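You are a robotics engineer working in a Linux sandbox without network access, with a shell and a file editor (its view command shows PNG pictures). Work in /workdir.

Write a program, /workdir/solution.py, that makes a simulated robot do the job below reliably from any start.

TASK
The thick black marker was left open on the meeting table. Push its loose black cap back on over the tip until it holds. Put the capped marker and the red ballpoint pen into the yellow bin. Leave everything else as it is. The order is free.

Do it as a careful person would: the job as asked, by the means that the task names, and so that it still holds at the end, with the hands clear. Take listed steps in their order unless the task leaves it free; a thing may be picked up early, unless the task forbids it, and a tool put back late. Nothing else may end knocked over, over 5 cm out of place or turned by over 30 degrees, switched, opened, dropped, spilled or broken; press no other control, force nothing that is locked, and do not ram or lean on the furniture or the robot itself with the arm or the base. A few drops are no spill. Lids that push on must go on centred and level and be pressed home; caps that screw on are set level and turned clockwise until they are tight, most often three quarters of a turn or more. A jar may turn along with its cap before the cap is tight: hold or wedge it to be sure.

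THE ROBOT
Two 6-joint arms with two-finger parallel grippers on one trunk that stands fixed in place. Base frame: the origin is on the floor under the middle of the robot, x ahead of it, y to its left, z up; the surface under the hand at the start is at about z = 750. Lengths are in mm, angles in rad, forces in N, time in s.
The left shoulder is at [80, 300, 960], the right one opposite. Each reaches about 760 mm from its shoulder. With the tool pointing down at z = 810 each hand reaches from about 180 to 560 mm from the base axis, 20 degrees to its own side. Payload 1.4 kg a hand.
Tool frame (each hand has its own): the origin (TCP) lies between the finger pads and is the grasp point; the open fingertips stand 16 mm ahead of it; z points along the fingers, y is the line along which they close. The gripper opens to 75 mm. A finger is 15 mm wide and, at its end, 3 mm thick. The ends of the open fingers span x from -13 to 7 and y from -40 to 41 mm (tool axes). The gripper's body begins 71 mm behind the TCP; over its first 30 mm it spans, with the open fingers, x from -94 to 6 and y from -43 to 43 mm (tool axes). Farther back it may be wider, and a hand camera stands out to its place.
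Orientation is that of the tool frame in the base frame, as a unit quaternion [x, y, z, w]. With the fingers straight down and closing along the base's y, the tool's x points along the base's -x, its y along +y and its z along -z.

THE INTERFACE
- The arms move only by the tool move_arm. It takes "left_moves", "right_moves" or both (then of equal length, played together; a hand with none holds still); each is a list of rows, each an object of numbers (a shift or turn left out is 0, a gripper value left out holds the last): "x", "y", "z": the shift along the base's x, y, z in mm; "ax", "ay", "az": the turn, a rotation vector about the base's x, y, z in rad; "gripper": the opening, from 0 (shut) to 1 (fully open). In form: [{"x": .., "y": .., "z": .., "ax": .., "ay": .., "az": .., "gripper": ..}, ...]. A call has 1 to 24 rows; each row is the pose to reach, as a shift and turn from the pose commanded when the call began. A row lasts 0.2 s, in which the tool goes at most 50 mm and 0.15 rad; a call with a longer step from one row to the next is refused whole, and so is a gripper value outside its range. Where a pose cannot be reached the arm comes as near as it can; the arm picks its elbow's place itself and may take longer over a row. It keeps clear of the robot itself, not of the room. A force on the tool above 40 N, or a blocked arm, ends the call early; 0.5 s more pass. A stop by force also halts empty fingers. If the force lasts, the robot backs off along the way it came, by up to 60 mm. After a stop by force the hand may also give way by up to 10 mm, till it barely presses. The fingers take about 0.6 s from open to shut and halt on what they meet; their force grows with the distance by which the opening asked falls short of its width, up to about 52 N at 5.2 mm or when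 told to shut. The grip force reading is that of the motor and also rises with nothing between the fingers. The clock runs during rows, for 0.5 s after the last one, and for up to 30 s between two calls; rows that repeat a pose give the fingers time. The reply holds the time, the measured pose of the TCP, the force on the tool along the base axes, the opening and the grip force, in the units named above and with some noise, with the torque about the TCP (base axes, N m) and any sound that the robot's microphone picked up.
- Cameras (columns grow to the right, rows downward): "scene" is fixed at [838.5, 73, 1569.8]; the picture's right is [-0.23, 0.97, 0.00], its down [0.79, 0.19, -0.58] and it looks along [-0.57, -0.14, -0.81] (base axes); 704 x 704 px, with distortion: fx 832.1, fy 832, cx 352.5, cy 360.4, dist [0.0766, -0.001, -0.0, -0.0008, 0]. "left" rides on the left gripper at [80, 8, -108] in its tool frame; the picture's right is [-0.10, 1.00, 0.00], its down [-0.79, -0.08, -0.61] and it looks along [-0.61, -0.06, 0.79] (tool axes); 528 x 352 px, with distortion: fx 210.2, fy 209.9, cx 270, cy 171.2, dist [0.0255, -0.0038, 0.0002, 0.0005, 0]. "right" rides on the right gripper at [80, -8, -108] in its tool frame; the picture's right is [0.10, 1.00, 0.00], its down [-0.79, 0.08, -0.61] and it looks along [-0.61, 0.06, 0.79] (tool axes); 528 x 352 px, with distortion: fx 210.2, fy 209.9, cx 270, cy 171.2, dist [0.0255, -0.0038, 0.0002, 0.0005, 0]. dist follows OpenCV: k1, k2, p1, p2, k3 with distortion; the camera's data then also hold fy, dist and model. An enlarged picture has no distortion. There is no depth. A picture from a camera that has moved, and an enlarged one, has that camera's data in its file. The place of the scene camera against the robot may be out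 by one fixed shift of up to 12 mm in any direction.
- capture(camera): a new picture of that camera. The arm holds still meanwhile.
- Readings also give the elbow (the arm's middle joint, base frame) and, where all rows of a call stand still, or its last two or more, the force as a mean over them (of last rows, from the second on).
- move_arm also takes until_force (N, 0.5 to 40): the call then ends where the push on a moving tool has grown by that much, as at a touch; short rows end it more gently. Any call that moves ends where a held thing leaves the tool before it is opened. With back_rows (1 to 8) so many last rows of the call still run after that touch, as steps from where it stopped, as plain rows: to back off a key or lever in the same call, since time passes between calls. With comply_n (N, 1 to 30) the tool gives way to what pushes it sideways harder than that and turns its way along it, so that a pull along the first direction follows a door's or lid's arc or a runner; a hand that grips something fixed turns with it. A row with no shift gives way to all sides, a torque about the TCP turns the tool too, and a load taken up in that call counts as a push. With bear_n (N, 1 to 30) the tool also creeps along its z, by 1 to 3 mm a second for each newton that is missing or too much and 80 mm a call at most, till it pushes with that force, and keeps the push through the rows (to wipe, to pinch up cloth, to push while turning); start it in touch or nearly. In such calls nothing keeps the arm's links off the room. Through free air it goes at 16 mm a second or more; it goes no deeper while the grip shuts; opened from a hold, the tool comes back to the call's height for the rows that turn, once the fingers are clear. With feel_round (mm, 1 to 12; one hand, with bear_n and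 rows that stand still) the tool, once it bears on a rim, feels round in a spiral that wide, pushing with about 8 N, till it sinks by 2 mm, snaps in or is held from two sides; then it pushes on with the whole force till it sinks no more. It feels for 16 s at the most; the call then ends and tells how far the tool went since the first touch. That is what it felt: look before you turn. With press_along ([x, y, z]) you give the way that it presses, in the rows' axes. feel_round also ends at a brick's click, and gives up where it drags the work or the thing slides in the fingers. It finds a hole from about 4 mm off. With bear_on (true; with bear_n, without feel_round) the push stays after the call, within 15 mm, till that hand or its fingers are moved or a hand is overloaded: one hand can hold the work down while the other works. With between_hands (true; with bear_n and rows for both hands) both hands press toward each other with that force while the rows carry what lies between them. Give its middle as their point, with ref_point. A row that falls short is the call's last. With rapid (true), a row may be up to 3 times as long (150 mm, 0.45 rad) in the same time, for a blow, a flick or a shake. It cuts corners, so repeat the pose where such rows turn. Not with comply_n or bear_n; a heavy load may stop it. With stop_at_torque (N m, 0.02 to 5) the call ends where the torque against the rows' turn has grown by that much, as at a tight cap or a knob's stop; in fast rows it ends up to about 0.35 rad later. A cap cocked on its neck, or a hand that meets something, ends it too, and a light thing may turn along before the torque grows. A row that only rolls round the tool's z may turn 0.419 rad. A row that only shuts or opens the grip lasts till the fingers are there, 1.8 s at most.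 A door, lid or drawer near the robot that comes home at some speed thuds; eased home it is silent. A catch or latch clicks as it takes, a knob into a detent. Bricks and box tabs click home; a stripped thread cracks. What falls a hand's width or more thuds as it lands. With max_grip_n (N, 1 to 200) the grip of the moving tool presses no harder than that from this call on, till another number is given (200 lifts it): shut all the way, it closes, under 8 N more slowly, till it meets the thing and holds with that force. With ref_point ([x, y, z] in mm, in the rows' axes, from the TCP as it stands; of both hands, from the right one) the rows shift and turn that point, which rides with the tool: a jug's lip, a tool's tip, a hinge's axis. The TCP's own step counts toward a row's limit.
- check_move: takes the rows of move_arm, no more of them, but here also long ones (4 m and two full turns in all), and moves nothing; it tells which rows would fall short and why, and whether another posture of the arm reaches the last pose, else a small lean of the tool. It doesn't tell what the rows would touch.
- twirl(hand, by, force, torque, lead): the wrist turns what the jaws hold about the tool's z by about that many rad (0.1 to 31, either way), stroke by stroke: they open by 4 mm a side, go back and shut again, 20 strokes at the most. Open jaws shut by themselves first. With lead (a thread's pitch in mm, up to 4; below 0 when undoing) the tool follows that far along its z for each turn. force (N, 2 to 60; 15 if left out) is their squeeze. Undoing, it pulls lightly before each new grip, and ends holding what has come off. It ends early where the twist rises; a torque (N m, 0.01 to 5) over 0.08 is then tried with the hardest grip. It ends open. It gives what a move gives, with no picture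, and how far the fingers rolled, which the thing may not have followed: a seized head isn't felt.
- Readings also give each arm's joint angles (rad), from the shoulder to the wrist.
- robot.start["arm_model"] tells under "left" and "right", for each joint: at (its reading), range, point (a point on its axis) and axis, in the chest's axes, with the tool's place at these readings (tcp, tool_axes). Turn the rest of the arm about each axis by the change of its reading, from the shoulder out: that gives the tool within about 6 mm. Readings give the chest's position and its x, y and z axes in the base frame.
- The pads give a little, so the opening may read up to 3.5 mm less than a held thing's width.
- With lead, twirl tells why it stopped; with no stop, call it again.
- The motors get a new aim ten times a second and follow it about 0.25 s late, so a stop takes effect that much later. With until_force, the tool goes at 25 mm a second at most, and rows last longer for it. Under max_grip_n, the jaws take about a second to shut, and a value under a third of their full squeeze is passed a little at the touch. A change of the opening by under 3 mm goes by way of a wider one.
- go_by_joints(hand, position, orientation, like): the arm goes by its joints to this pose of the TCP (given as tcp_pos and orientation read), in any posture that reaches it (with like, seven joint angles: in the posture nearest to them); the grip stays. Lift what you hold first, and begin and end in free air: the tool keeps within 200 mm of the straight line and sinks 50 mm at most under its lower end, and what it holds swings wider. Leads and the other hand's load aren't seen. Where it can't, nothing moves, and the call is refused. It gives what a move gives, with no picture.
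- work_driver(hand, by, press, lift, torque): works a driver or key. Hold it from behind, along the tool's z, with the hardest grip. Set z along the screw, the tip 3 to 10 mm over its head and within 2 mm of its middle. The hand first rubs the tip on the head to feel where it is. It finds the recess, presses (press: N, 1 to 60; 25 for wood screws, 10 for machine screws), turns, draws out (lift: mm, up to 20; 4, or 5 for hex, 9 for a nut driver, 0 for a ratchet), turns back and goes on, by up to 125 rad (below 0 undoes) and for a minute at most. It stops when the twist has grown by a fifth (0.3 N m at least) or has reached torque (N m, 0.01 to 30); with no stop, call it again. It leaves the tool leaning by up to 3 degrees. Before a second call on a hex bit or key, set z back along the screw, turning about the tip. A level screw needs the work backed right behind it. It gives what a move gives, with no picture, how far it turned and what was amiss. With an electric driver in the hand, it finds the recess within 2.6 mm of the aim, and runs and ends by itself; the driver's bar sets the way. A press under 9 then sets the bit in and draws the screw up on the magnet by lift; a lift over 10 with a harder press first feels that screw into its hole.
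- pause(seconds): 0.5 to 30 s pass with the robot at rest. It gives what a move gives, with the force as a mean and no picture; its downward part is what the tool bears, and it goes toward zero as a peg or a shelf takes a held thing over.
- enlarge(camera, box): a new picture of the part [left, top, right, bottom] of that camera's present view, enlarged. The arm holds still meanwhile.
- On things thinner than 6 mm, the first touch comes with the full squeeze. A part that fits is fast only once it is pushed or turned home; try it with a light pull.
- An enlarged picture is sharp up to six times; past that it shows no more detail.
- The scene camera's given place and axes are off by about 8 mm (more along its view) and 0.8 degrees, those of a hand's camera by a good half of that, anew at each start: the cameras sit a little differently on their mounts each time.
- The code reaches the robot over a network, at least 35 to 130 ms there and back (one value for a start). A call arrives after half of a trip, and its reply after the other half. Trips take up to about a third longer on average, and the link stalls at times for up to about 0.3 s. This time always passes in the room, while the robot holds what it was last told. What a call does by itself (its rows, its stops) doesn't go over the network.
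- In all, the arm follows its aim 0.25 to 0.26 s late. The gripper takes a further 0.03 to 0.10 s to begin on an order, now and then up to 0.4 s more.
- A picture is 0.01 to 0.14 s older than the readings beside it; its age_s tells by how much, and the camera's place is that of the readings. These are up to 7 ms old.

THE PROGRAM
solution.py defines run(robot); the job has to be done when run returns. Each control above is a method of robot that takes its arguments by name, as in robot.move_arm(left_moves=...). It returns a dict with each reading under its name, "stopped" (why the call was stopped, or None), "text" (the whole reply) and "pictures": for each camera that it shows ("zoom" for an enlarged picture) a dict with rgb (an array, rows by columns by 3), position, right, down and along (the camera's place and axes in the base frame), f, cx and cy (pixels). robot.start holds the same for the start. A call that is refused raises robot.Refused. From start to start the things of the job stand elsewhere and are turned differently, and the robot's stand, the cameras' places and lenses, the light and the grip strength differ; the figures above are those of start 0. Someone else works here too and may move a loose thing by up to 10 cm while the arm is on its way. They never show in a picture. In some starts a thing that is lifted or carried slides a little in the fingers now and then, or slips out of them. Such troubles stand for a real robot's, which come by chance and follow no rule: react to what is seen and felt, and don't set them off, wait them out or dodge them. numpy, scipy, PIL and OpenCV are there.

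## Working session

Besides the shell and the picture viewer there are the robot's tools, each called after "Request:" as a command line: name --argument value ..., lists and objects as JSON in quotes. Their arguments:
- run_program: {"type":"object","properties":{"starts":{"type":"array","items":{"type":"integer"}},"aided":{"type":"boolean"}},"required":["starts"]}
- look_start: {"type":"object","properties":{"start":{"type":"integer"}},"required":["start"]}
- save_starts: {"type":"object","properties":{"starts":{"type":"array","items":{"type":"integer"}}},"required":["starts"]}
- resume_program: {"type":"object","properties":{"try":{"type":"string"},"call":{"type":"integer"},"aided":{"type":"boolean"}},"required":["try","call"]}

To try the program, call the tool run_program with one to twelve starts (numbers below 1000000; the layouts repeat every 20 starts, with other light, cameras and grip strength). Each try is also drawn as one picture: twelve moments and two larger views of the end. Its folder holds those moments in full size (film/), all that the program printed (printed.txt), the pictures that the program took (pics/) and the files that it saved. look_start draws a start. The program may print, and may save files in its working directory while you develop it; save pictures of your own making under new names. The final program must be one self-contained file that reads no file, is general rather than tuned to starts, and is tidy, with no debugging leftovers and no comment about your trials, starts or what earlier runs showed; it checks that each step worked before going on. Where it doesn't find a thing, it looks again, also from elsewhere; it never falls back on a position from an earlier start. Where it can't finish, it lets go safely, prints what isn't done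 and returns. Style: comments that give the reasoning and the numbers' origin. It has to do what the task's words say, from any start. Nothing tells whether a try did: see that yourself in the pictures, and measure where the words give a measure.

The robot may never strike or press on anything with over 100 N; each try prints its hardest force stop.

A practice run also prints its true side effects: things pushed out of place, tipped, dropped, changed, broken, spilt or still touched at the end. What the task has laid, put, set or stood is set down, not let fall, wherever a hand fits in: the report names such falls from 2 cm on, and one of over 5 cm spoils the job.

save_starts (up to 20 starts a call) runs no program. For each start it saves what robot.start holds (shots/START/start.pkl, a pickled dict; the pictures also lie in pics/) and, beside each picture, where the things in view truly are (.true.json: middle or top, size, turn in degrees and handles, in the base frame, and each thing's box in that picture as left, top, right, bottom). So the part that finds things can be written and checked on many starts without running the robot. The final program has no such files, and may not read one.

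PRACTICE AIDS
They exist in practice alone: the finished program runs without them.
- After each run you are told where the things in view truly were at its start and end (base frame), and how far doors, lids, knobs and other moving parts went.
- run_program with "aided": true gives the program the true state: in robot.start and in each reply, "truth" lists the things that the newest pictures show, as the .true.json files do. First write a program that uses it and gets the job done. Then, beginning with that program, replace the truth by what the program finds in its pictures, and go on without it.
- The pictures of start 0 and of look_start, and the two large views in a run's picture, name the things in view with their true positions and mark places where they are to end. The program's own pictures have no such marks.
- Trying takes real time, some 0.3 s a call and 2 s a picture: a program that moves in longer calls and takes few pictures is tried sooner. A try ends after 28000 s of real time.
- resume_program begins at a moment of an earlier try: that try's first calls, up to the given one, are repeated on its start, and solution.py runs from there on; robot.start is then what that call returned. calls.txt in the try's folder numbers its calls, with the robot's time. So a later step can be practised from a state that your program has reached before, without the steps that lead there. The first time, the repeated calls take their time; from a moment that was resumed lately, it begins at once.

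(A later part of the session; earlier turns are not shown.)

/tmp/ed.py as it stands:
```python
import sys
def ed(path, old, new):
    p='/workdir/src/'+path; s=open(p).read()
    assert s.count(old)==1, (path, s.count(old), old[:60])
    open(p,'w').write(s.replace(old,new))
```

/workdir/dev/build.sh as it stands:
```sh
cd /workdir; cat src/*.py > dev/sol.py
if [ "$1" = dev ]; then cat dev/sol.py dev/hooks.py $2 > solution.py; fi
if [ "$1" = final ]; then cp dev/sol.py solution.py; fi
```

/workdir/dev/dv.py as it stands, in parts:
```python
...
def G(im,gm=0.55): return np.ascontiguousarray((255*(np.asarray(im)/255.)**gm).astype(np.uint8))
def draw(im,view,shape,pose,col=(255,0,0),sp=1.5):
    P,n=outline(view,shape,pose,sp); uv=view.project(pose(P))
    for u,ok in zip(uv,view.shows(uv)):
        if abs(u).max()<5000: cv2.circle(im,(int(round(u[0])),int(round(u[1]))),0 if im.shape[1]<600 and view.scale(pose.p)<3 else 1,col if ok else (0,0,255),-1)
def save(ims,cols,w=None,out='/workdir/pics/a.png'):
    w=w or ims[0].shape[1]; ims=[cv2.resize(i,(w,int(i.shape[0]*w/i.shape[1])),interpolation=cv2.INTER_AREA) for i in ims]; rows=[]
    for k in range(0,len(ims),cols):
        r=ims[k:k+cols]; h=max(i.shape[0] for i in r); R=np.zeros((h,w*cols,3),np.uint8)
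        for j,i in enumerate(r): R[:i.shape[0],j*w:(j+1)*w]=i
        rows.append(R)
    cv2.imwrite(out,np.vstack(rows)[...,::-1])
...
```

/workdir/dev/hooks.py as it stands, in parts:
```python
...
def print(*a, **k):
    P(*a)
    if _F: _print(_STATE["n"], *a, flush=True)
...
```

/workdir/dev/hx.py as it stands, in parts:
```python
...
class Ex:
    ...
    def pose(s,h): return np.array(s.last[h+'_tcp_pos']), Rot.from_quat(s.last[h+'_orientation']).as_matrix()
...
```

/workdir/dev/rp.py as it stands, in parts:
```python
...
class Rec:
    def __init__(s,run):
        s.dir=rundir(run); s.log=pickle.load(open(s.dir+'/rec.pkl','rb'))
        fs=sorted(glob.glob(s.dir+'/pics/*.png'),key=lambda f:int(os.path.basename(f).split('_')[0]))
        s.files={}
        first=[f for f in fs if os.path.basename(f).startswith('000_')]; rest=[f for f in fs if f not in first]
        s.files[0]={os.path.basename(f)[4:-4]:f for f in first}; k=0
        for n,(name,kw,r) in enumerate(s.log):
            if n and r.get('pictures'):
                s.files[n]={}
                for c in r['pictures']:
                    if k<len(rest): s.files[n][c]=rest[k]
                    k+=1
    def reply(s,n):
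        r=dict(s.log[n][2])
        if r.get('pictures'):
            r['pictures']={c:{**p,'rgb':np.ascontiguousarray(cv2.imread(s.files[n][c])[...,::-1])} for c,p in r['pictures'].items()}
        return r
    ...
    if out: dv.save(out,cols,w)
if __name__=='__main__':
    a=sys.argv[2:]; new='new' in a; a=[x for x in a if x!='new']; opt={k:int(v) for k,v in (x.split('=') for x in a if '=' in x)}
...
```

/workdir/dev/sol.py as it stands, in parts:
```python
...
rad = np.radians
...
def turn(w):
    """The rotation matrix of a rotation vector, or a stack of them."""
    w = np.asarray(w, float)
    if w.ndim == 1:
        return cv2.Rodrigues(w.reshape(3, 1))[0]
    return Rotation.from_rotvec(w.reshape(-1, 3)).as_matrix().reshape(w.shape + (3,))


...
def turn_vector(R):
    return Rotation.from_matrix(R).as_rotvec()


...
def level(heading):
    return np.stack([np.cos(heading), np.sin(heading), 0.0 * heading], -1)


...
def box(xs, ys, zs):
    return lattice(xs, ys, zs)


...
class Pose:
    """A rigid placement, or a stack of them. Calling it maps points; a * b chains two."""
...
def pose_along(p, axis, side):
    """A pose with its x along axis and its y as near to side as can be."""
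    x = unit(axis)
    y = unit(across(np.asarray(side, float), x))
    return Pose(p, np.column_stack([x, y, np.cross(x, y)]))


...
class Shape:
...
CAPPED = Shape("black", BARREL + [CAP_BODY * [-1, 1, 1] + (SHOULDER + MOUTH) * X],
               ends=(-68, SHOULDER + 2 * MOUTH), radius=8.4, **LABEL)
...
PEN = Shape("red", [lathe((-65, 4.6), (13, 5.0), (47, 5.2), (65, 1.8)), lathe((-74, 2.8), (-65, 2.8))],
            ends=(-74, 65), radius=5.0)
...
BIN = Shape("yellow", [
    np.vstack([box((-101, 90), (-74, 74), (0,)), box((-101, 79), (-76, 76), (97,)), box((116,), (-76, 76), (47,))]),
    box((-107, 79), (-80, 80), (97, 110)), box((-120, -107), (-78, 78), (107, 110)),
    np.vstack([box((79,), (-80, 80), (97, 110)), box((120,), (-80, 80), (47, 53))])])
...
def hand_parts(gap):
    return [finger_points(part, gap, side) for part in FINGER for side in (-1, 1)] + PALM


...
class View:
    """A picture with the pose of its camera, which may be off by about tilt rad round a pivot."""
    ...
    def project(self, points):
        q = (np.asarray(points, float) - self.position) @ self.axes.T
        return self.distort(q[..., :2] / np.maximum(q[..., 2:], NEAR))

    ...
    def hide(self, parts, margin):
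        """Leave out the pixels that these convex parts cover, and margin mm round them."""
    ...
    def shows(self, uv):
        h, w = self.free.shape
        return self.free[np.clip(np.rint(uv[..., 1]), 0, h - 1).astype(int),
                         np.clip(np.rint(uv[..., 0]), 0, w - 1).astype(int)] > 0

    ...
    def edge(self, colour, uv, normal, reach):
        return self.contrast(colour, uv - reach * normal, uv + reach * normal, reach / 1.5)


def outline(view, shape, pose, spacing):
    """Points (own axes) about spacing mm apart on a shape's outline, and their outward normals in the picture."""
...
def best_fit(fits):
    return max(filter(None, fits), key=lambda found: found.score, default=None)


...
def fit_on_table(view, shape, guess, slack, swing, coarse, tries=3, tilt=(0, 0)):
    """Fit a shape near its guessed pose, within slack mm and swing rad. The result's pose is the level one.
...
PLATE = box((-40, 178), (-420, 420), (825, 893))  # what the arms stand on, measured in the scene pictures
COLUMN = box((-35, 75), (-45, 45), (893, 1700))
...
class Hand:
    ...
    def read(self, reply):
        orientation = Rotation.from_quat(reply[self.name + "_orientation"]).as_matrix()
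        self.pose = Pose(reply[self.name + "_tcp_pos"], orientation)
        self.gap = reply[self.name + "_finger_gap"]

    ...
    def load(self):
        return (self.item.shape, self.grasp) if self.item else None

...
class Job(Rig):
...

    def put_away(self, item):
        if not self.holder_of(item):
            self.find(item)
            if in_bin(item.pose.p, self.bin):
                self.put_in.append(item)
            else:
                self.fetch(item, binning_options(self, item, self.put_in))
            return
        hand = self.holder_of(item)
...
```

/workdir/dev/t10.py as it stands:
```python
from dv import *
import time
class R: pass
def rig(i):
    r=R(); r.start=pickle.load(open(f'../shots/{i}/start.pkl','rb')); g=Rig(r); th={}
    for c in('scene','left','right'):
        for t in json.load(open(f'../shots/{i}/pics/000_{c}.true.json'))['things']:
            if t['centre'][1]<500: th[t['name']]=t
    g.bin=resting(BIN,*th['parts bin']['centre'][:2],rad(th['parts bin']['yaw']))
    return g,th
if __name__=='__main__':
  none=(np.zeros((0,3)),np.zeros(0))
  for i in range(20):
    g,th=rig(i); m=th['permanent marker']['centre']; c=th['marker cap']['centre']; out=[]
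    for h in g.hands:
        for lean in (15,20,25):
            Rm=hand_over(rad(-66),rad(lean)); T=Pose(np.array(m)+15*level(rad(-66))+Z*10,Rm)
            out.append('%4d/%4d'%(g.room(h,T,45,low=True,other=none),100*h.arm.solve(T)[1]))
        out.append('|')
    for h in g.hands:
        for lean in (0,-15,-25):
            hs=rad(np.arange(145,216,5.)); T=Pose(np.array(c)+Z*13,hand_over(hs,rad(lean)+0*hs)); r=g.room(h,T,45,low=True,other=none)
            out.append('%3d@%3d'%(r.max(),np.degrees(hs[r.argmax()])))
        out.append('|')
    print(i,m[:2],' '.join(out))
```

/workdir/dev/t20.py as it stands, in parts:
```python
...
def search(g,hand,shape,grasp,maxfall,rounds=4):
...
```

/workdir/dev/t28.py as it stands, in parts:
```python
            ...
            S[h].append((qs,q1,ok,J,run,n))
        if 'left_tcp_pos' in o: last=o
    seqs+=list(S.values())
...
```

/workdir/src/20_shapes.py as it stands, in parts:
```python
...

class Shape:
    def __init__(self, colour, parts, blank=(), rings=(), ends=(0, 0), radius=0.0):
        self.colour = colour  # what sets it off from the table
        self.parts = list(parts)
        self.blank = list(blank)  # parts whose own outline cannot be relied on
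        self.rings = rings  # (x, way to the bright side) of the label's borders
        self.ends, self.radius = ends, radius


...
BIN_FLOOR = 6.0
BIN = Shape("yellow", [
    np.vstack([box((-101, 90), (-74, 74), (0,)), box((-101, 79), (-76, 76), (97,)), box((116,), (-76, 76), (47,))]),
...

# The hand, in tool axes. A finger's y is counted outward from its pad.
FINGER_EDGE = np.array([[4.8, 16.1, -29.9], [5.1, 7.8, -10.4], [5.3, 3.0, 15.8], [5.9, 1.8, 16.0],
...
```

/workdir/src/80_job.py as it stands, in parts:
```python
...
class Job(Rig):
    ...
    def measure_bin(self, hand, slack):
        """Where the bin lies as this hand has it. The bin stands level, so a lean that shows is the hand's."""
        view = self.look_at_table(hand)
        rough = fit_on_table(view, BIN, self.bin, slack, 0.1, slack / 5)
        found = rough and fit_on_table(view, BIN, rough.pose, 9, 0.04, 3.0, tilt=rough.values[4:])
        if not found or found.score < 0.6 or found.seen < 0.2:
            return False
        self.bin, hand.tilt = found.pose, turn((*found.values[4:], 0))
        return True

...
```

View /workdir/pics/a.png

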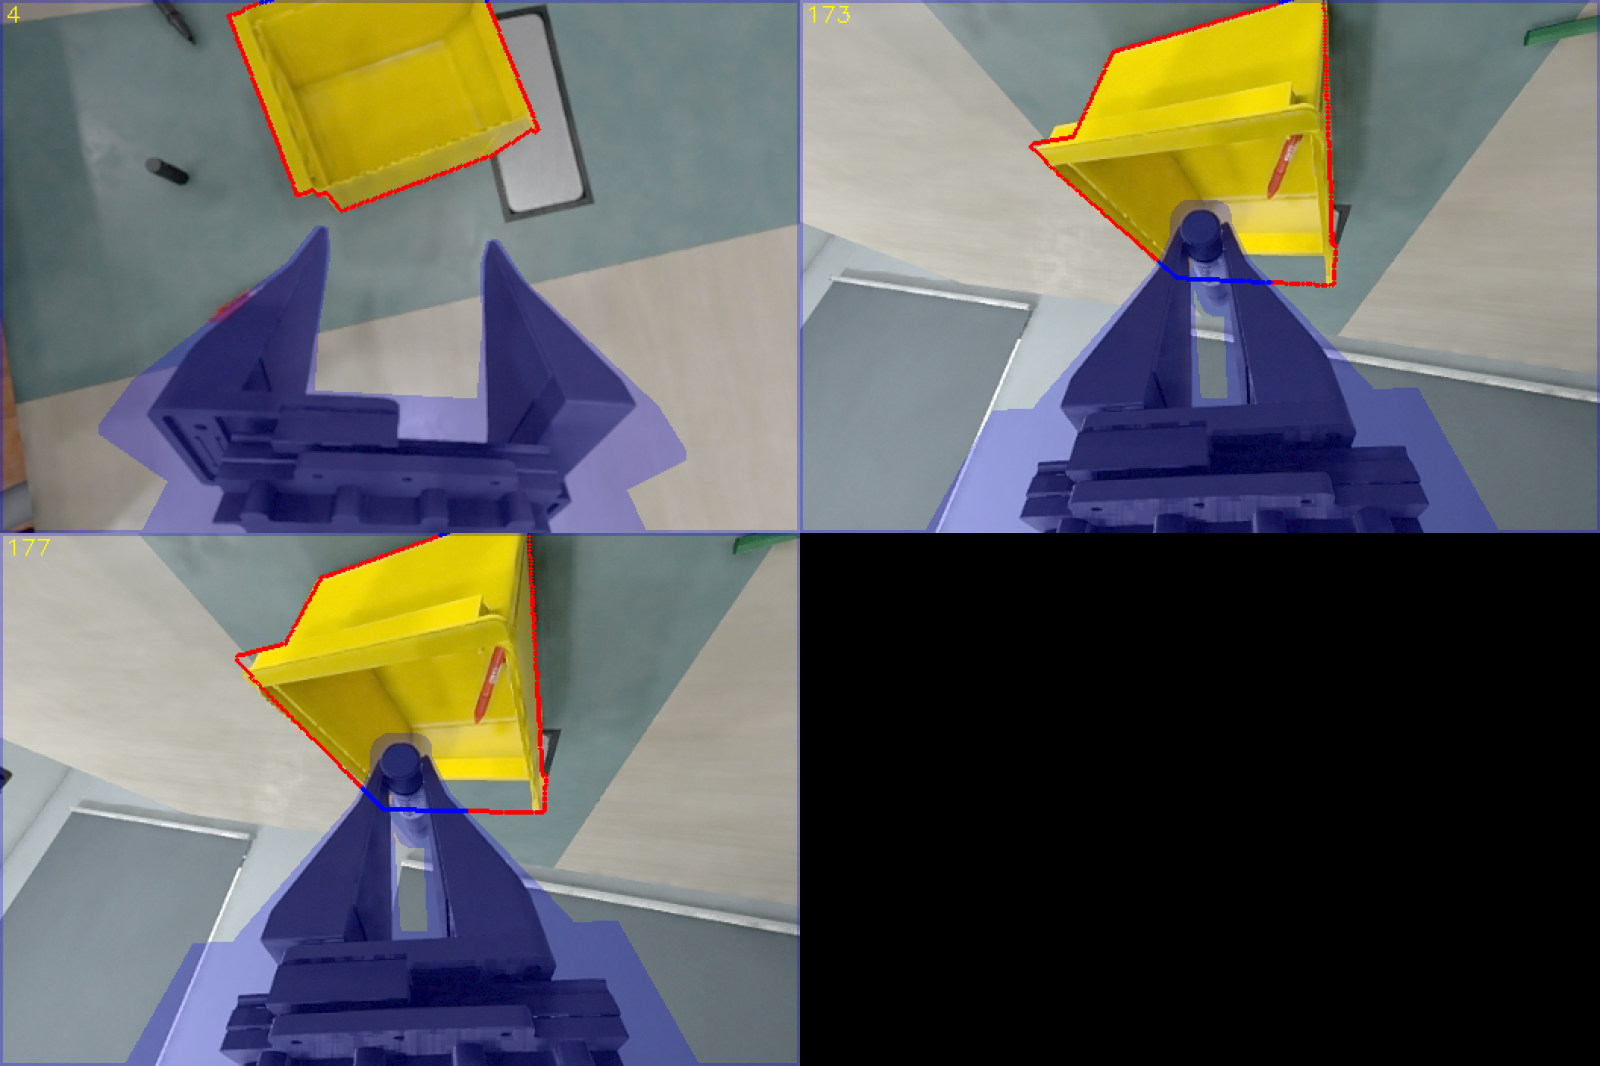

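```bash
cd /workdir && cat dev/t24.py && cat > dev/t34.py <<'EOF'
"""Bin fits at entry, against the truth (relative to the held thing)."""
from dv import *
import rp,re,sys,os,time
def collect():
    out=[]
    for f in sorted(glob.glob('/workdir/runs/01[6-9]_*/log.txt')+glob.glob('/workdir/runs/02*/log.txt')):
        run=f.split('/')[-2]; rec=rp.Rec(run); st=rec.reply(0); hands={h:Hand(h,st) for h in ('left','right')}; last=None; B=None; tilts={'left':np.zeros(3),'right':np.zeros(3)}; item=None
        for l in open(f):
            if ' put_away ' in l: item=l.split()[-1]
            m=re.search(r'^ *(\d+).*check_grasp (\w+) True grasp \[(.*?)\] hd(\S+) el(\S+) held \[(.*?)\].* TRUE \[(.*?)\]',l)
            if m: last=m
            m=re.search(r'^ *(\d+).*measure_bin (\w+) \[(.*?)\] hd(\S+) .*tilt \[(.*?)\] TRUE \[(.*?)\] yaw (\S+)',l)
            if not m: continue
            n=int(m[1]); new=Pose(np.array(m[3].split(),float),turn(rad(float(m[4]))*Z)); h=rec.log[n][1]['camera']
            if last and int(last[1])==n-1:
                hand=hands[h]; hand.read([o for nm,kw,o in rec.log[:n] if 'left_tcp_pos' in o and 'right_tcp_pos' in o][-1])
                e=rad(float(last[5])); grasp=pose_along(np.array(last[3].split(),float),level(rad(float(last[4])))*np.cos(e)+Z*np.sin(e),Y)
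                v=View(rec.reply(n)['pictures'][h],hand.pose*hand.mount,hand.pose.p,0.04); v.hide([hand.pose(p) for p in hand_parts(hand.gap)],1.0); S=PEN if item=='pen' else CAPPED
                v.hide([(hand.pose*grasp)(p) for p in S.parts+S.blank],4); v.hide([PLATE,COLUMN],12)
                off=np.array(last[6].split(),float)-np.array(last[7].split(','),float); t=np.array(m[6].split(','),float); t[2]=750
                out.append(dict(run=run,n=n,view=v,guess=B,tilt=tilts[h],true=t+off,yaw=float(m[7]),old=new,tcp=hand.pose.p))
            B=new; tilts[h]=rad(np.array(m[5].split(),float))
    return out
if __name__=='__main__':
    d=collect(); pickle.dump(d,open('/tmp/binviews.pkl','wb')); e=np.array([x['old'].p-x['true'] for x in d]); print(len(d),'old xy',np.percentile(np.linalg.norm(e[:,:2],axis=1),[50,75,90,100]).round(1),'z',np.percentile(e[:,2],[0,10,50,90,100]).round(1))
EOF
bash dev/build.sh; cd dev; python3 t34.py
```

```text
from t10 import *
import sys
for i in range(int(sys.argv[1]),20,2):
    g,th=rig(i); t0=time.time(); out=[]
    for dx in (0,25):
        g.bin=g.bin.shifted(dx*X)
        pen=Item('pen',PEN); cd=Item('cd',CAPPED); pen.pose=resting(PEN,*th['ballpoint pen']['centre'][:2],rad(19.5))
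        others=[]
        for it in (pen,cd):
            ops=binning_options(g,it,others)
            o=best_option(g,it,ops) if it is pen else None
            tag='' if o or it is cd else '*'
            o=o or max(ops,key=lambda o:option_merit(o,40),default=None)
            if o is None: out.append('NONE'); continue
            P,r=place_in_bin(g,o.hand,it,o.grasp,others); T=P*o.grasp.inverse()
            at=-(o.grasp.inverse()(PAD))[0]
            out.append('%s%s at%3d ln%3d lim%3d room%3d fall%3d'%(tag,o.hand.name[0],abs(at),np.degrees(np.arcsin(o.grasp.axis[2]*np.sign(o.grasp.axis[0]))),o.limit,r,P.p[2]-TABLE-6-it.shape.radius))
            if it is pen: pen2=Item('p',PEN); pen2.pose=P; others=[pen2]
    print(i,' | '.join(out),'%.0fs'%(time.time()-t0),flush=True)
41 old xy [ 3.9  6.   8.9 15.7] z [-4.5 -2.6 -0.4  2.3  5.9]
```

```bash
cd /workdir && cat > dev/t35.py <<'EOF'
from dv import *
import sol,time,sys
d=pickle.load(open('/tmp/binviews.pkl','rb'))
def side_parts(s):
    return [np.array([[x, s*y, z] for y in (73, 76) for x, z in ((-101, 47), (-101, 97), (79, 97), (116, 47))]),
            box((-107, 79), (s*73, s*80), (97, 110)),
            np.vstack([box((79,), (s*73, s*80), (97, 110)), box((120,), (s*73, s*80), (47, 53))])]
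OPENBIN=Shape("yellow",[np.vstack([box((-101, 90), (-74, 74), (0,)), box((-101,116), (-76, 76), (47,))]),
   box((-101,-98),(-76,76),(47,97)), box((-107,-98),(-80,80),(97,110)), box((-120, -107), (-78, 78), (107, 110)), box((113,120),(-80,80),(47,53))]+side_parts(1)+side_parts(-1))
def measure(x,S,multi,fine):
    v=x['view']; fits=[]
    for tilt in ([(0,0),x['tilt'][:2]] if multi else [(0,0)]):
        r=fit_on_table(v,S,x['guess'],30,0.1,6,tilt=tilt)
        r=r and fit_on_table(v,S,r.pose,9,0.04,3.0,tilt=r.values[4:])
        if fine: r=r and fit_on_table(v,S,r.pose,1.5,0.01,1.5,1,tilt=r.values[4:])
        fits.append(r)
    return best_fit(fits)
if __name__=='__main__':
  for name,S,multi,fine in [('old',BIN,0,0),('open',OPENBIN,0,0),('old multi',BIN,1,0),('open multi',OPENBIN,1,0)][int(sys.argv[1])::2]:
    t=time.time(); R=[measure(x,S,multi,fine) for x in d]; e=np.array([r.pose.p-x['true'] for r,x in zip(R,d)]); n=np.linalg.norm(e[:,:2],axis=1)
    print(name,'xy',np.percentile(n,[50,75,90,100]).round(1),'z',np.percentile(e[:,2],[0,10,50,90,100]).round(1),'score',np.percentile([r.score for r in R],[0,10,50,90]).round(2),'%.1fs'%((time.time()-t)/len(d)),[(d[k]['run'],d[k]['n'],round(n[k]),round(R[k].score,2)) for k in np.argsort(-n)[:5]],flush=True)
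    if name=='open multi':
        ims=[]
        for k in list(np.argsort(-n)[:6])+list(np.argsort([r.score for r in R])[:3]):
            im=G(d[k]['view'].rgb); draw(im,d[k]['view'],S,R[k].seeming,sp=3); cv2.putText(im,'%s %d %.2f %s'%(d[k]['run'],d[k]['n'],R[k].score,e[k].round()),(3,340),0,.5,(255,255,255)); ims.append(im)
        save(ims,3,640)
EOF
cd dev; (python3 t35.py 0 > /tmp/o0.txt 2>&1 & python3 t35.py 1 > /tmp/o1.txt 2>&1; wait); cat /tmp/o0.txt /tmp/o1.txt
```

```text
old xy [ 4.1  6.9 12.5 23.1] z [-4.5 -2.2 -0.2  2.3  5.9] score [0.64 0.72 0.85 0.93] 0.2s [('016_start19', 139, 23, 0.92), ('017_start41', 177, 16, 0.74), ('017_start22', 150, 15, 0.91), ('017_start21', 26, 14, 0.64), ('017_start50', 26, 12, 0.73)]
old multi xy [ 4.   6.5 12.  22.9] z [-4.5 -2.3 -0.2  3.2  5.9] score [0.65 0.72 0.85 0.93] 0.3s [('016_start19', 139, 23, 0.92), ('017_start22', 150, 15, 0.91), ('017_start21', 26, 13, 0.65), ('017_start50', 26, 12, 0.73), ('017_start28', 26, 12, 0.91)]
open xy [ 3.7  5.3  9.9 12.3] z [-4.7 -2.7 -0.4  2.4  6. ] score [0.74 0.82 0.87 0.94] 0.3s [('017_start41', 177, 12, 0.87), ('016_start23', 152, 11, 0.9), ('017_start43', 171, 11, 0.88), ('017_start50', 30, 10, 0.86), ('017_start21', 147, 10, 0.85)]
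open multi xy [ 3.7  5.8  8.9 11. ] z [-4.7 -2.7 -0.4  2.5  6. ] score [0.74 0.82 0.88 0.94] 0.6s [('016_start23', 152, 11, 0.9), ('017_start43', 171, 11, 0.88), ('017_start50', 30, 10, 0.86), ('017_start21', 147, 10, 0.85), ('017_start50', 26, 9, 0.82)]
```

View /workdir/pics/a.png

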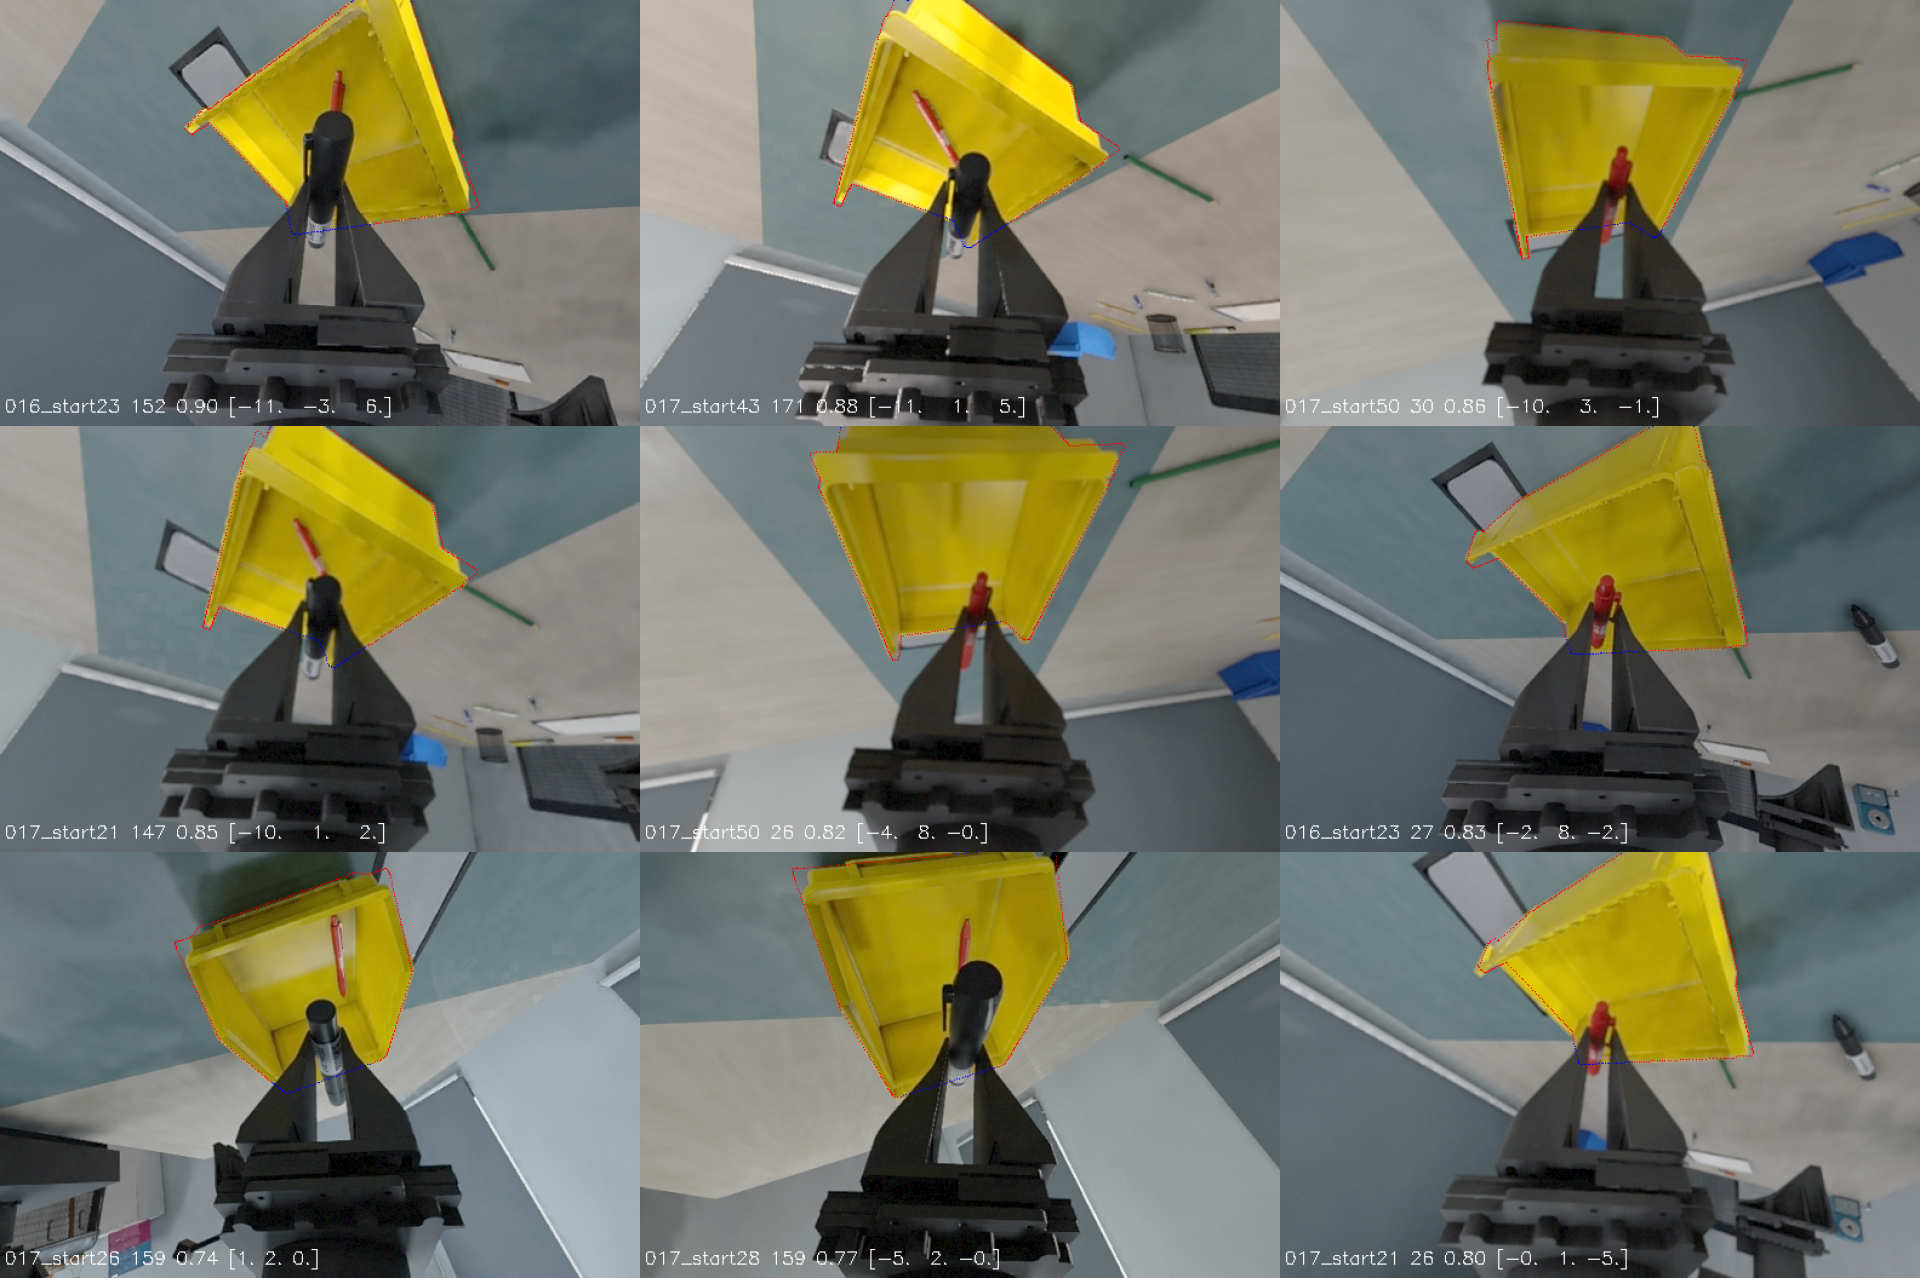

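```bash
cd /workdir/dev && cat > t36.py <<'EOF'
from t35 import *
import rp
ims=[]
def crop(v,r,at,half=70):
    c=v.project(r.seeming(np.array(at,float))); im=G(v.rgb,0.9); k=4
    big=cv2.resize(im,None,fx=k,fy=k,interpolation=cv2.INTER_CUBIC); P,n=outline(v,OPENBIN,r.seeming,2); 
    for u in v.project(r.seeming(P)): cv2.circle(big,(int((u[0]+.5)*k),int((u[1]+.5)*k)),1,(255,0,0),-1)
    c=np.clip(c,half,[528-half,352-half]).astype(int); return big[(c[1]-half)*k:(c[1]+half)*k,(c[0]-half)*k:(c[0]+half)*k]
for run,n,at in [('017_start41',173,(-110,-70,95)),('017_start41',173,(-110,70,95)),('017_start26',159,(-110,70,95)),('017_start26',159,(-110,-70,95)),('017_start21',26,(-110,70,95)),('016_start23',27,(-110,-70,95))]:
    x=[x for x in d if x['run']==run and x['n']==n][0]; r=measure(x,OPENBIN,1,0); ims.append(crop(x['view'],r,at))
save(ims,3,560)
EOF
python3 t36.py
```

```text
(no output)
```

View /workdir/pics/a.png

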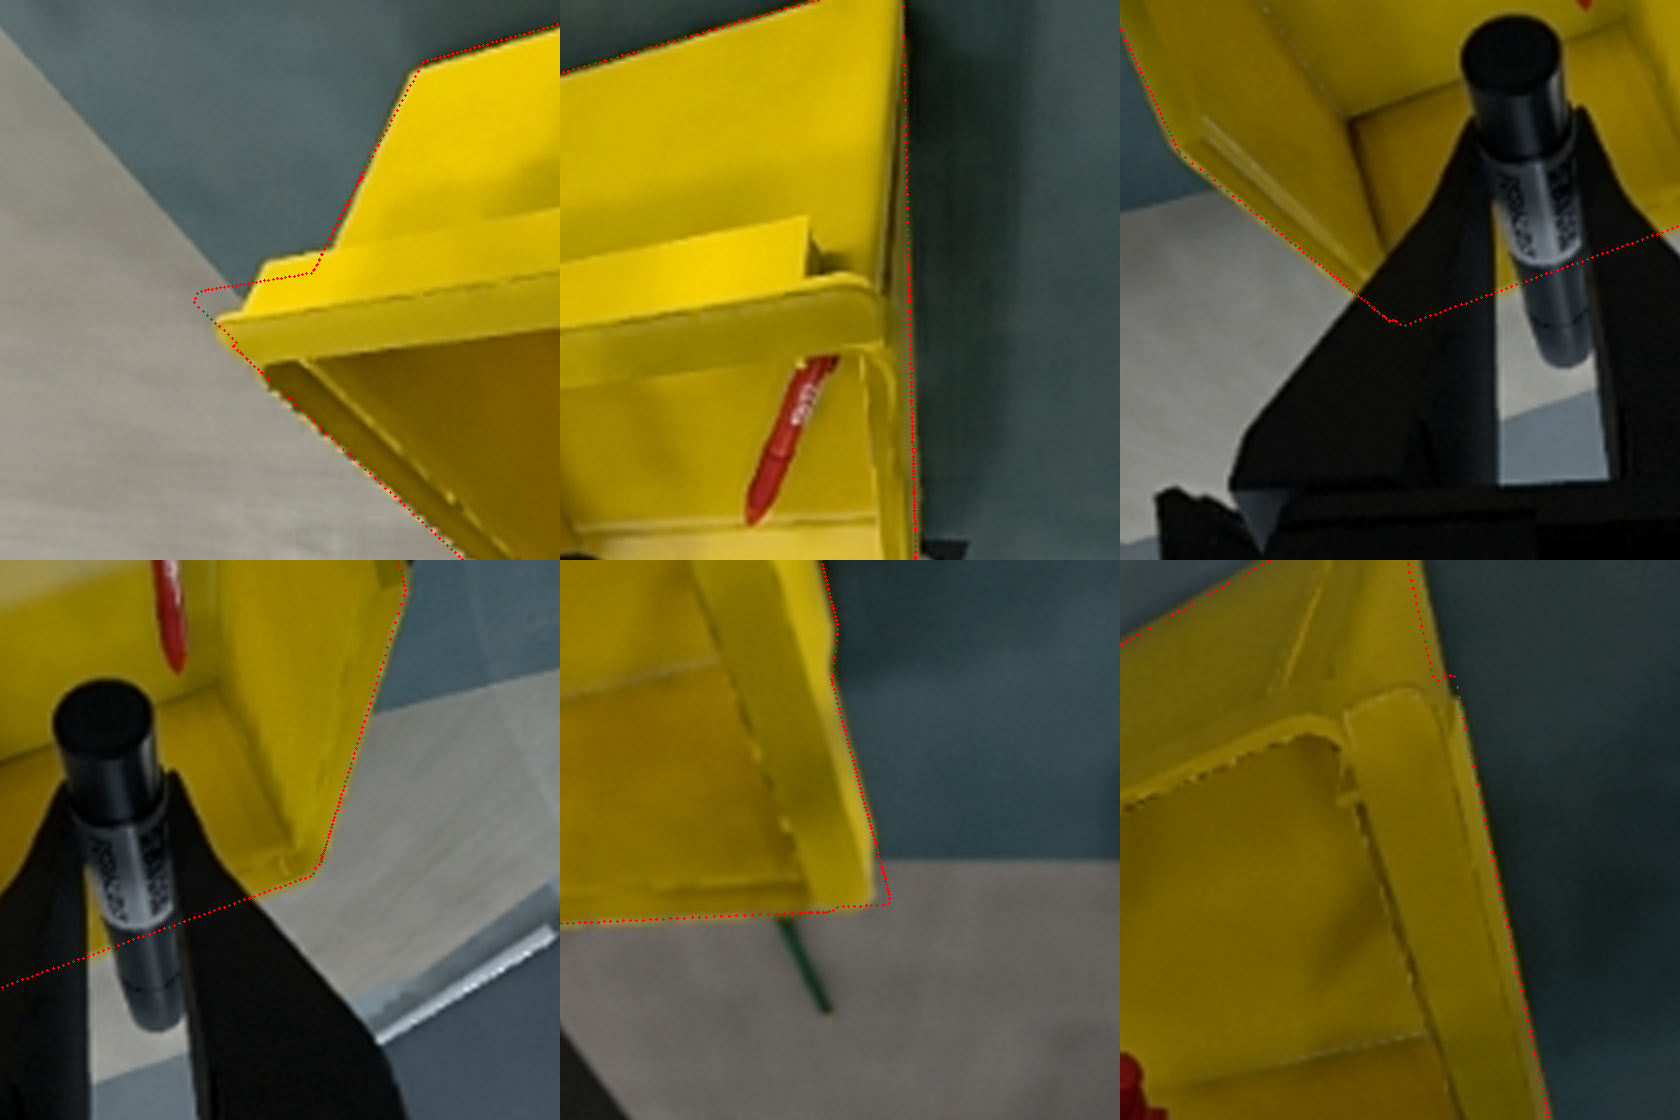

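```bash
cd /workdir/dev && cat > t37.py <<'EOF'
from t35 import *
P0=dict(xb0=-101,xb1=-101,y0=74,y1=76,yr=80,zr=97,xr=-107,xf=-119,yf=72,yf2=78,zf=107,yh=68,zh=88,x0=90,x1=116,z1=47,z2=53,xs=79,xl=119,zs=110,xs2=79)
def model(p):
    g=type('o',(),p); parts=[np.vstack([box((g.xb0,g.x0),(-g.y0,g.y0),(0,)),box((g.xb1,g.x1),(-g.y1,g.y1),(g.z1,))]),
        box((g.xb1,g.xb1+3),(-g.y1,g.y1),(g.z1,110)),np.vstack([box((g.xf,),(-g.yf,g.yf),(g.zf,110)),box((g.xf+6,g.xb1),(-g.yf2,g.yf2),(g.zf,110))]),
        box((g.xf,g.xb1),(-g.yh,g.yh),(g.zh,110)),box((g.x1-3,g.xl),(-g.yr,g.yr),(g.z1,g.z2))]
    for s in (-1,1):
        parts+=[np.array([[x,s*y,z] for y in (g.y1-3,g.y1) for x,z in ((g.xb1,g.z1),(g.xb1,g.zr),(g.xs2,g.zr),(g.x1,g.z1))]),
          np.vstack([box((g.xr,g.xs2),(s*(g.y1-3),s*g.yr),(g.zr,)),box((g.xr,g.xs),(s*(g.y1-3),s*g.yr),(g.zs,))]),
          np.array([[x,s*y,z] for y in (g.y1-3,g.yr) for x,z in ((g.xs2,g.zr),(g.xs,g.zs),(g.xl,g.z2),(g.xl,g.z1))])]
    return Shape('yellow',parts)
def sharp(v,S,pose):
    P,n=outline(v,S,pose,4.0); uv=v.project(pose(P)); ok=v.shows(uv)
    return np.tanh(v.edge('yellow',uv,n,1.3)/0.6)[ok].mean()
if __name__=='__main__':
    p=dict(P0); S=model(p); R=[measure(x,S,1,1) for x in d]
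    for step in (3,3,2,2,1,1):
        ev=lambda p:(lambda S:np.mean([sharp(x['view'],S,r.seeming) for x,r in zip(d,R)]))(model(p))
        best=ev(p)
        for k in p:
            if k in ('xf','xl'): continue
            for sg in (1,-1):
                q={**p,k:p[k]+sg*step}; e=ev(q)
                if e>best+2e-4: p,best=q,e; break
        S=model(p); R=[fit_on_table(x['view'],S,r.pose,2,0.01,2.0,1,tilt=r.values[4:]) for x,r in zip(d,R)]
        e=np.array([r.pose.p-x['true'] for r,x in zip(R,d)]); n=np.linalg.norm(e[:,:2],axis=1)
        print('%.3f'%best,p,'xy',np.percentile(n,[50,75,90,100]).round(1),'mean',e.mean(0).round(1),np.percentile([r.score for r in R],[0,10,50,90]).round(2),flush=True)
    pickle.dump(p,open('/tmp/binp.pkl','wb'))
EOF
time python3 t37.py
```

```text
0.730 {'xb0': -101, 'xb1': -101, 'y0': 74, 'y1': 76, 'yr': 80, 'zr': 100, 'xr': -104, 'xf': -119, 'yf': 75, 'yf2': 78, 'zf': 107, 'yh': 68, 'zh': 91, 'x0': 90, 'x1': 116, 'z1': 47, 'z2': 53, 'xs': 79, 'xl': 119, 'zs': 110, 'xs2': 79} xy [ 3.3  4.6  6.8 13.5] mean [-1.1  1.5 -0.1] [0.76 0.81 0.95 0.97]
0.735 {'xb0': -101, 'xb1': -101, 'y0': 74, 'y1': 76, 'yr': 80, 'zr': 97, 'xr': -101, 'xf': -119, 'yf': 75, 'yf2': 78, 'zf': 107, 'yh': 68, 'zh': 94, 'x0': 90, 'x1': 116, 'z1': 47, 'z2': 53, 'xs': 79, 'xl': 119, 'zs': 110, 'xs2': 82} xy [ 3.3  4.6  6.9 13.3] mean [-1.3  1.6 -0.2] [0.76 0.82 0.95 0.98]
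0.738 {'xb0': -101, 'xb1': -101, 'y0': 74, 'y1': 76, 'yr': 80, 'zr': 95, 'xr': -101, 'xf': -119, 'yf': 75, 'yf2': 78, 'zf': 107, 'yh': 68, 'zh': 94, 'x0': 90, 'x1': 116, 'z1': 47, 'z2': 53, 'xs': 79, 'xl': 119, 'zs': 110, 'xs2': 82} xy [ 3.3  4.7  6.9 13.5] mean [-1.2  1.6 -0.2] [0.76 0.82 0.95 0.97]
0.739 {'xb0': -101, 'xb1': -101, 'y0': 74, 'y1': 76, 'yr': 80, 'zr': 95, 'xr': -101, 'xf': -119, 'yf': 75, 'yf2': 78, 'zf': 107, 'yh': 68, 'zh': 94, 'x0': 90, 'x1': 116, 'z1': 47, 'z2': 53, 'xs': 79, 'xl': 119, 'zs': 110, 'xs2': 82} xy [ 3.3  4.9  6.7 13.5] mean [-1.3  1.6 -0.2] [0.76 0.82 0.95 0.98]
0.739 {'xb0': -101, 'xb1': -101, 'y0': 74, 'y1': 76, 'yr': 80, 'zr': 95, 'xr': -101, 'xf': -119, 'yf': 75, 'yf2': 78, 'zf': 107, 'yh': 68, 'zh': 94, 'x0': 90, 'x1': 117, 'z1': 47, 'z2': 53, 'xs': 79, 'xl': 119, 'zs': 110, 'xs2': 82} xy [ 3.4  4.9  6.6 13.5] mean [-1.3  1.6 -0.2] [0.75 0.83 0.95 0.98]
0.739 {'xb0': -101, 'xb1': -101, 'y0': 74, 'y1': 76, 'yr': 80, 'zr': 95, 'xr': -101, 'xf': -119, 'yf': 75, 'yf2': 78, 'zf': 107, 'yh': 68, 'zh': 94, 'x0': 90, 'x1': 117, 'z1': 47, 'z2': 53, 'xs': 79, 'xl': 119, 'zs': 110, 'xs2': 82} xy [ 3.4  5.   6.6 13.4] mean [-1.3  1.7 -0.2] [0.75 0.83 0.95 0.98]
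real	1m25.522s
user	1m24.757s
sys	0m0.131s
```

```bash
cd /workdir && cat > /tmp/e1.py <<'EOF'
import sys,re; sys.path.insert(0,'/tmp')
from ed import ed
s=open('/workdir/src/20_shapes.py').read()
a=s.index('BIN = Shape("yellow"'); b=s.index('# The hand, in tool axes.')
s=s[:a]+'''BIN_SIDE = [slab((73, 76), (-101, 47), (-101, 95), (82, 95), (117, 47)),  # a wall and the two runs of its rim
            slab((73, 80), (-101, 95), (-101, 110), (79, 110), (82, 95)),
            slab((73, 80), (82, 95), (79, 110), (119, 53), (119, 47))]
BIN = Shape("yellow", [
    np.vstack([box((-101, 90), (-74, 74), (0,)), box((-101, 117), (-76, 76), (47,))]),  # up to the front's height
    box((114, 119), (-80, 80), (47, 53)), box((-101, -98), (-76, 76), (47, 110)),  # the front's lip, the back wall
    box((-118, -101), (-77, 77), (107, 110)), box((-119, -101), (-68, 68), (94, 110)),  # the hook on the back
] + [part * [1, side, 1] for part in BIN_SIDE for side in (-1, 1)])
# What may hide its floor: the walls, each with the way that its outside faces.
BIN_WALLS = [(-X, box((-107, -101), (-80, 80), (0, 110))), (X, slab((-80, 80), (88, 0), (118, 47), (118, 53)))]
BIN_WALLS += [(side * Y, slab((74 * side, 80 * side), (-107, 0), (-107, 110), (79, 110), (120, 53), (90, 0)))
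              for side in (-1, 1)]

'''+s[b:]
s=s.replace('''class Shape:
''','''def slab(ys, *profile):
    """The corners of a flat convex part between two values of y, from (x, z) pairs."""
    return np.array([[x, y, z] for y in ys for x, z in profile], float)


class Shape:
''')
open('/workdir/src/20_shapes.py','w').write(s)
ed('80_job.py','''        rough = fit_on_table(view, BIN, self.bin, slack, 0.1, slack / 5)
        found = rough and fit_on_table(view, BIN, rough.pose, 9, 0.04, 3.0, tilt=rough.values[4:])
''','''        found = None
        for tilt in ((0, 0), turn_vector(hand.tilt)[:2]):
            rough = fit_on_table(view, BIN, self.bin, slack, 0.1, slack / 5, tilt=tilt)
            found = best_fit([found, rough and fit_on_table(view, BIN, rough.pose, 9, 0.04, 3.0, tilt=rough.values[4:])])
''')
EOF
python3 /tmp/e1.py; bash dev/build.sh; cd dev; cat > t38.py <<'EOF'
from t35 import *
R=[measure(x,BIN,1,0) for x in d]; e=np.array([r.pose.p-x['true'] for r,x in zip(R,d)]); n=np.linalg.norm(e[:,:2],axis=1)
print('xy',np.percentile(n,[50,75,90,100]).round(1),'z',np.percentile(e[:,2],[0,10,50,90,100]).round(1),'score',np.percentile([r.score for r in R],[0,10,50,90]).round(2))
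ims=[]
for k in list(np.argsort(-n)[:3])+list(np.argsort([r.score for r in R])[:3]):
    im=G(d[k]['view'].rgb); draw(im,d[k]['view'],BIN,R[k].seeming,sp=3); cv2.putText(im,'%s %d %.2f %s'%(d[k]['run'],d[k]['n'],R[k].score,e[k].round()),(3,340),0,.5,(255,255,255)); ims.append(im)
save(ims,3,640)
EOF
python3 t38.py; cat t11.py | head -30
```

```text
xy [ 3.1  4.4  6.8 14.1] z [-5.2 -2.4 -0.6  3.   6.2] score [0.75 0.83 0.94 0.97]
from t10 import *
def desc(T):
    z=T.R[:,2]; return '%s hd%4d lean%3d'%(T.p.round().astype(int),np.degrees(heading_of(T.R[:,0])),np.degrees(np.arccos(-z[2])))
for i in range(20):
    g,th=rig(i); L,Rr=g.hands; t0=time.time()
    pen=Item('pen',PEN); mk=Item('marker',MARKER); cap=Item('cap',CAP); cd=Item('cd',CAPPED)
    pen.pose=resting(PEN,*th['ballpoint pen']['centre'][:2],rad(19.5)); mk.pose=resting(MARKER,*th['permanent marker']['centre'][:2],rad(-66)); cap.pose=resting(CAP,*th['marker cap']['centre'][:2],0,True)
    ops=binning_options(g,pen,[]); o=best_option(g,pen,ops); print(i,'bin',g.bin.p[:2],int(np.degrees(heading_of(g.bin.axis))),'pen',end=' ')
    if o: 
        P,r=place_in_bin(g,o.hand,pen,o.grasp,[]); print(o.hand.name,desc(pen.pose*o.grasp.inverse()),'%d lim %d'%(option_room(g,pen,o,pen.pose)[0],o.limit),'place',g.bin.inverse()(P.p).round(),desc(P*o.grasp.inverse()),int(r),end=' ')
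    print('%.1fs'%(time.time()-t0))
    o=best_option(g,cap,joining_options(cap,Rr)); print('    cap',desc(cap.pose*o.grasp.inverse()),'%d'%option_room(g,cap,o,cap.pose)[0],end=' ')
    o2=best_option(g,mk,any_options(mk,g.hands)); print('mk',o2.hand.name,desc(mk.pose*o2.grasp.inverse()),end=' ')
    L.item,L.grasp,L.gap,L.pose=mk,o2.grasp,16,mk.pose*o2.grasp.inverse(); P=place_on_table(g,L,np.array([cap.pose.p,th['pencil']['centre']]),joining_options(mk,L)); print('stage',P.p.round(),int(np.degrees(heading_of(P.axis))),end=' ')
    if i in(0,2,7,9,10,16):
        L.item,L.grasp,L.gap=mk,lying_grasp(MARKER,14,0,rad(22)),16; Rr.item,Rr.grasp,Rr.gap=cap,o.grasp,17; t0=time.time()
        F,a,b=meeting_pose(g,L,Rr,[]); print('\n    meet',F.p,F.axis.round(2),desc(a),desc(b),'%.1fs'%(time.time()-t0),L.arm.solve(a)[0].round(1),Rr.arm.solve(b)[0].round(1),end='')
    print()
```

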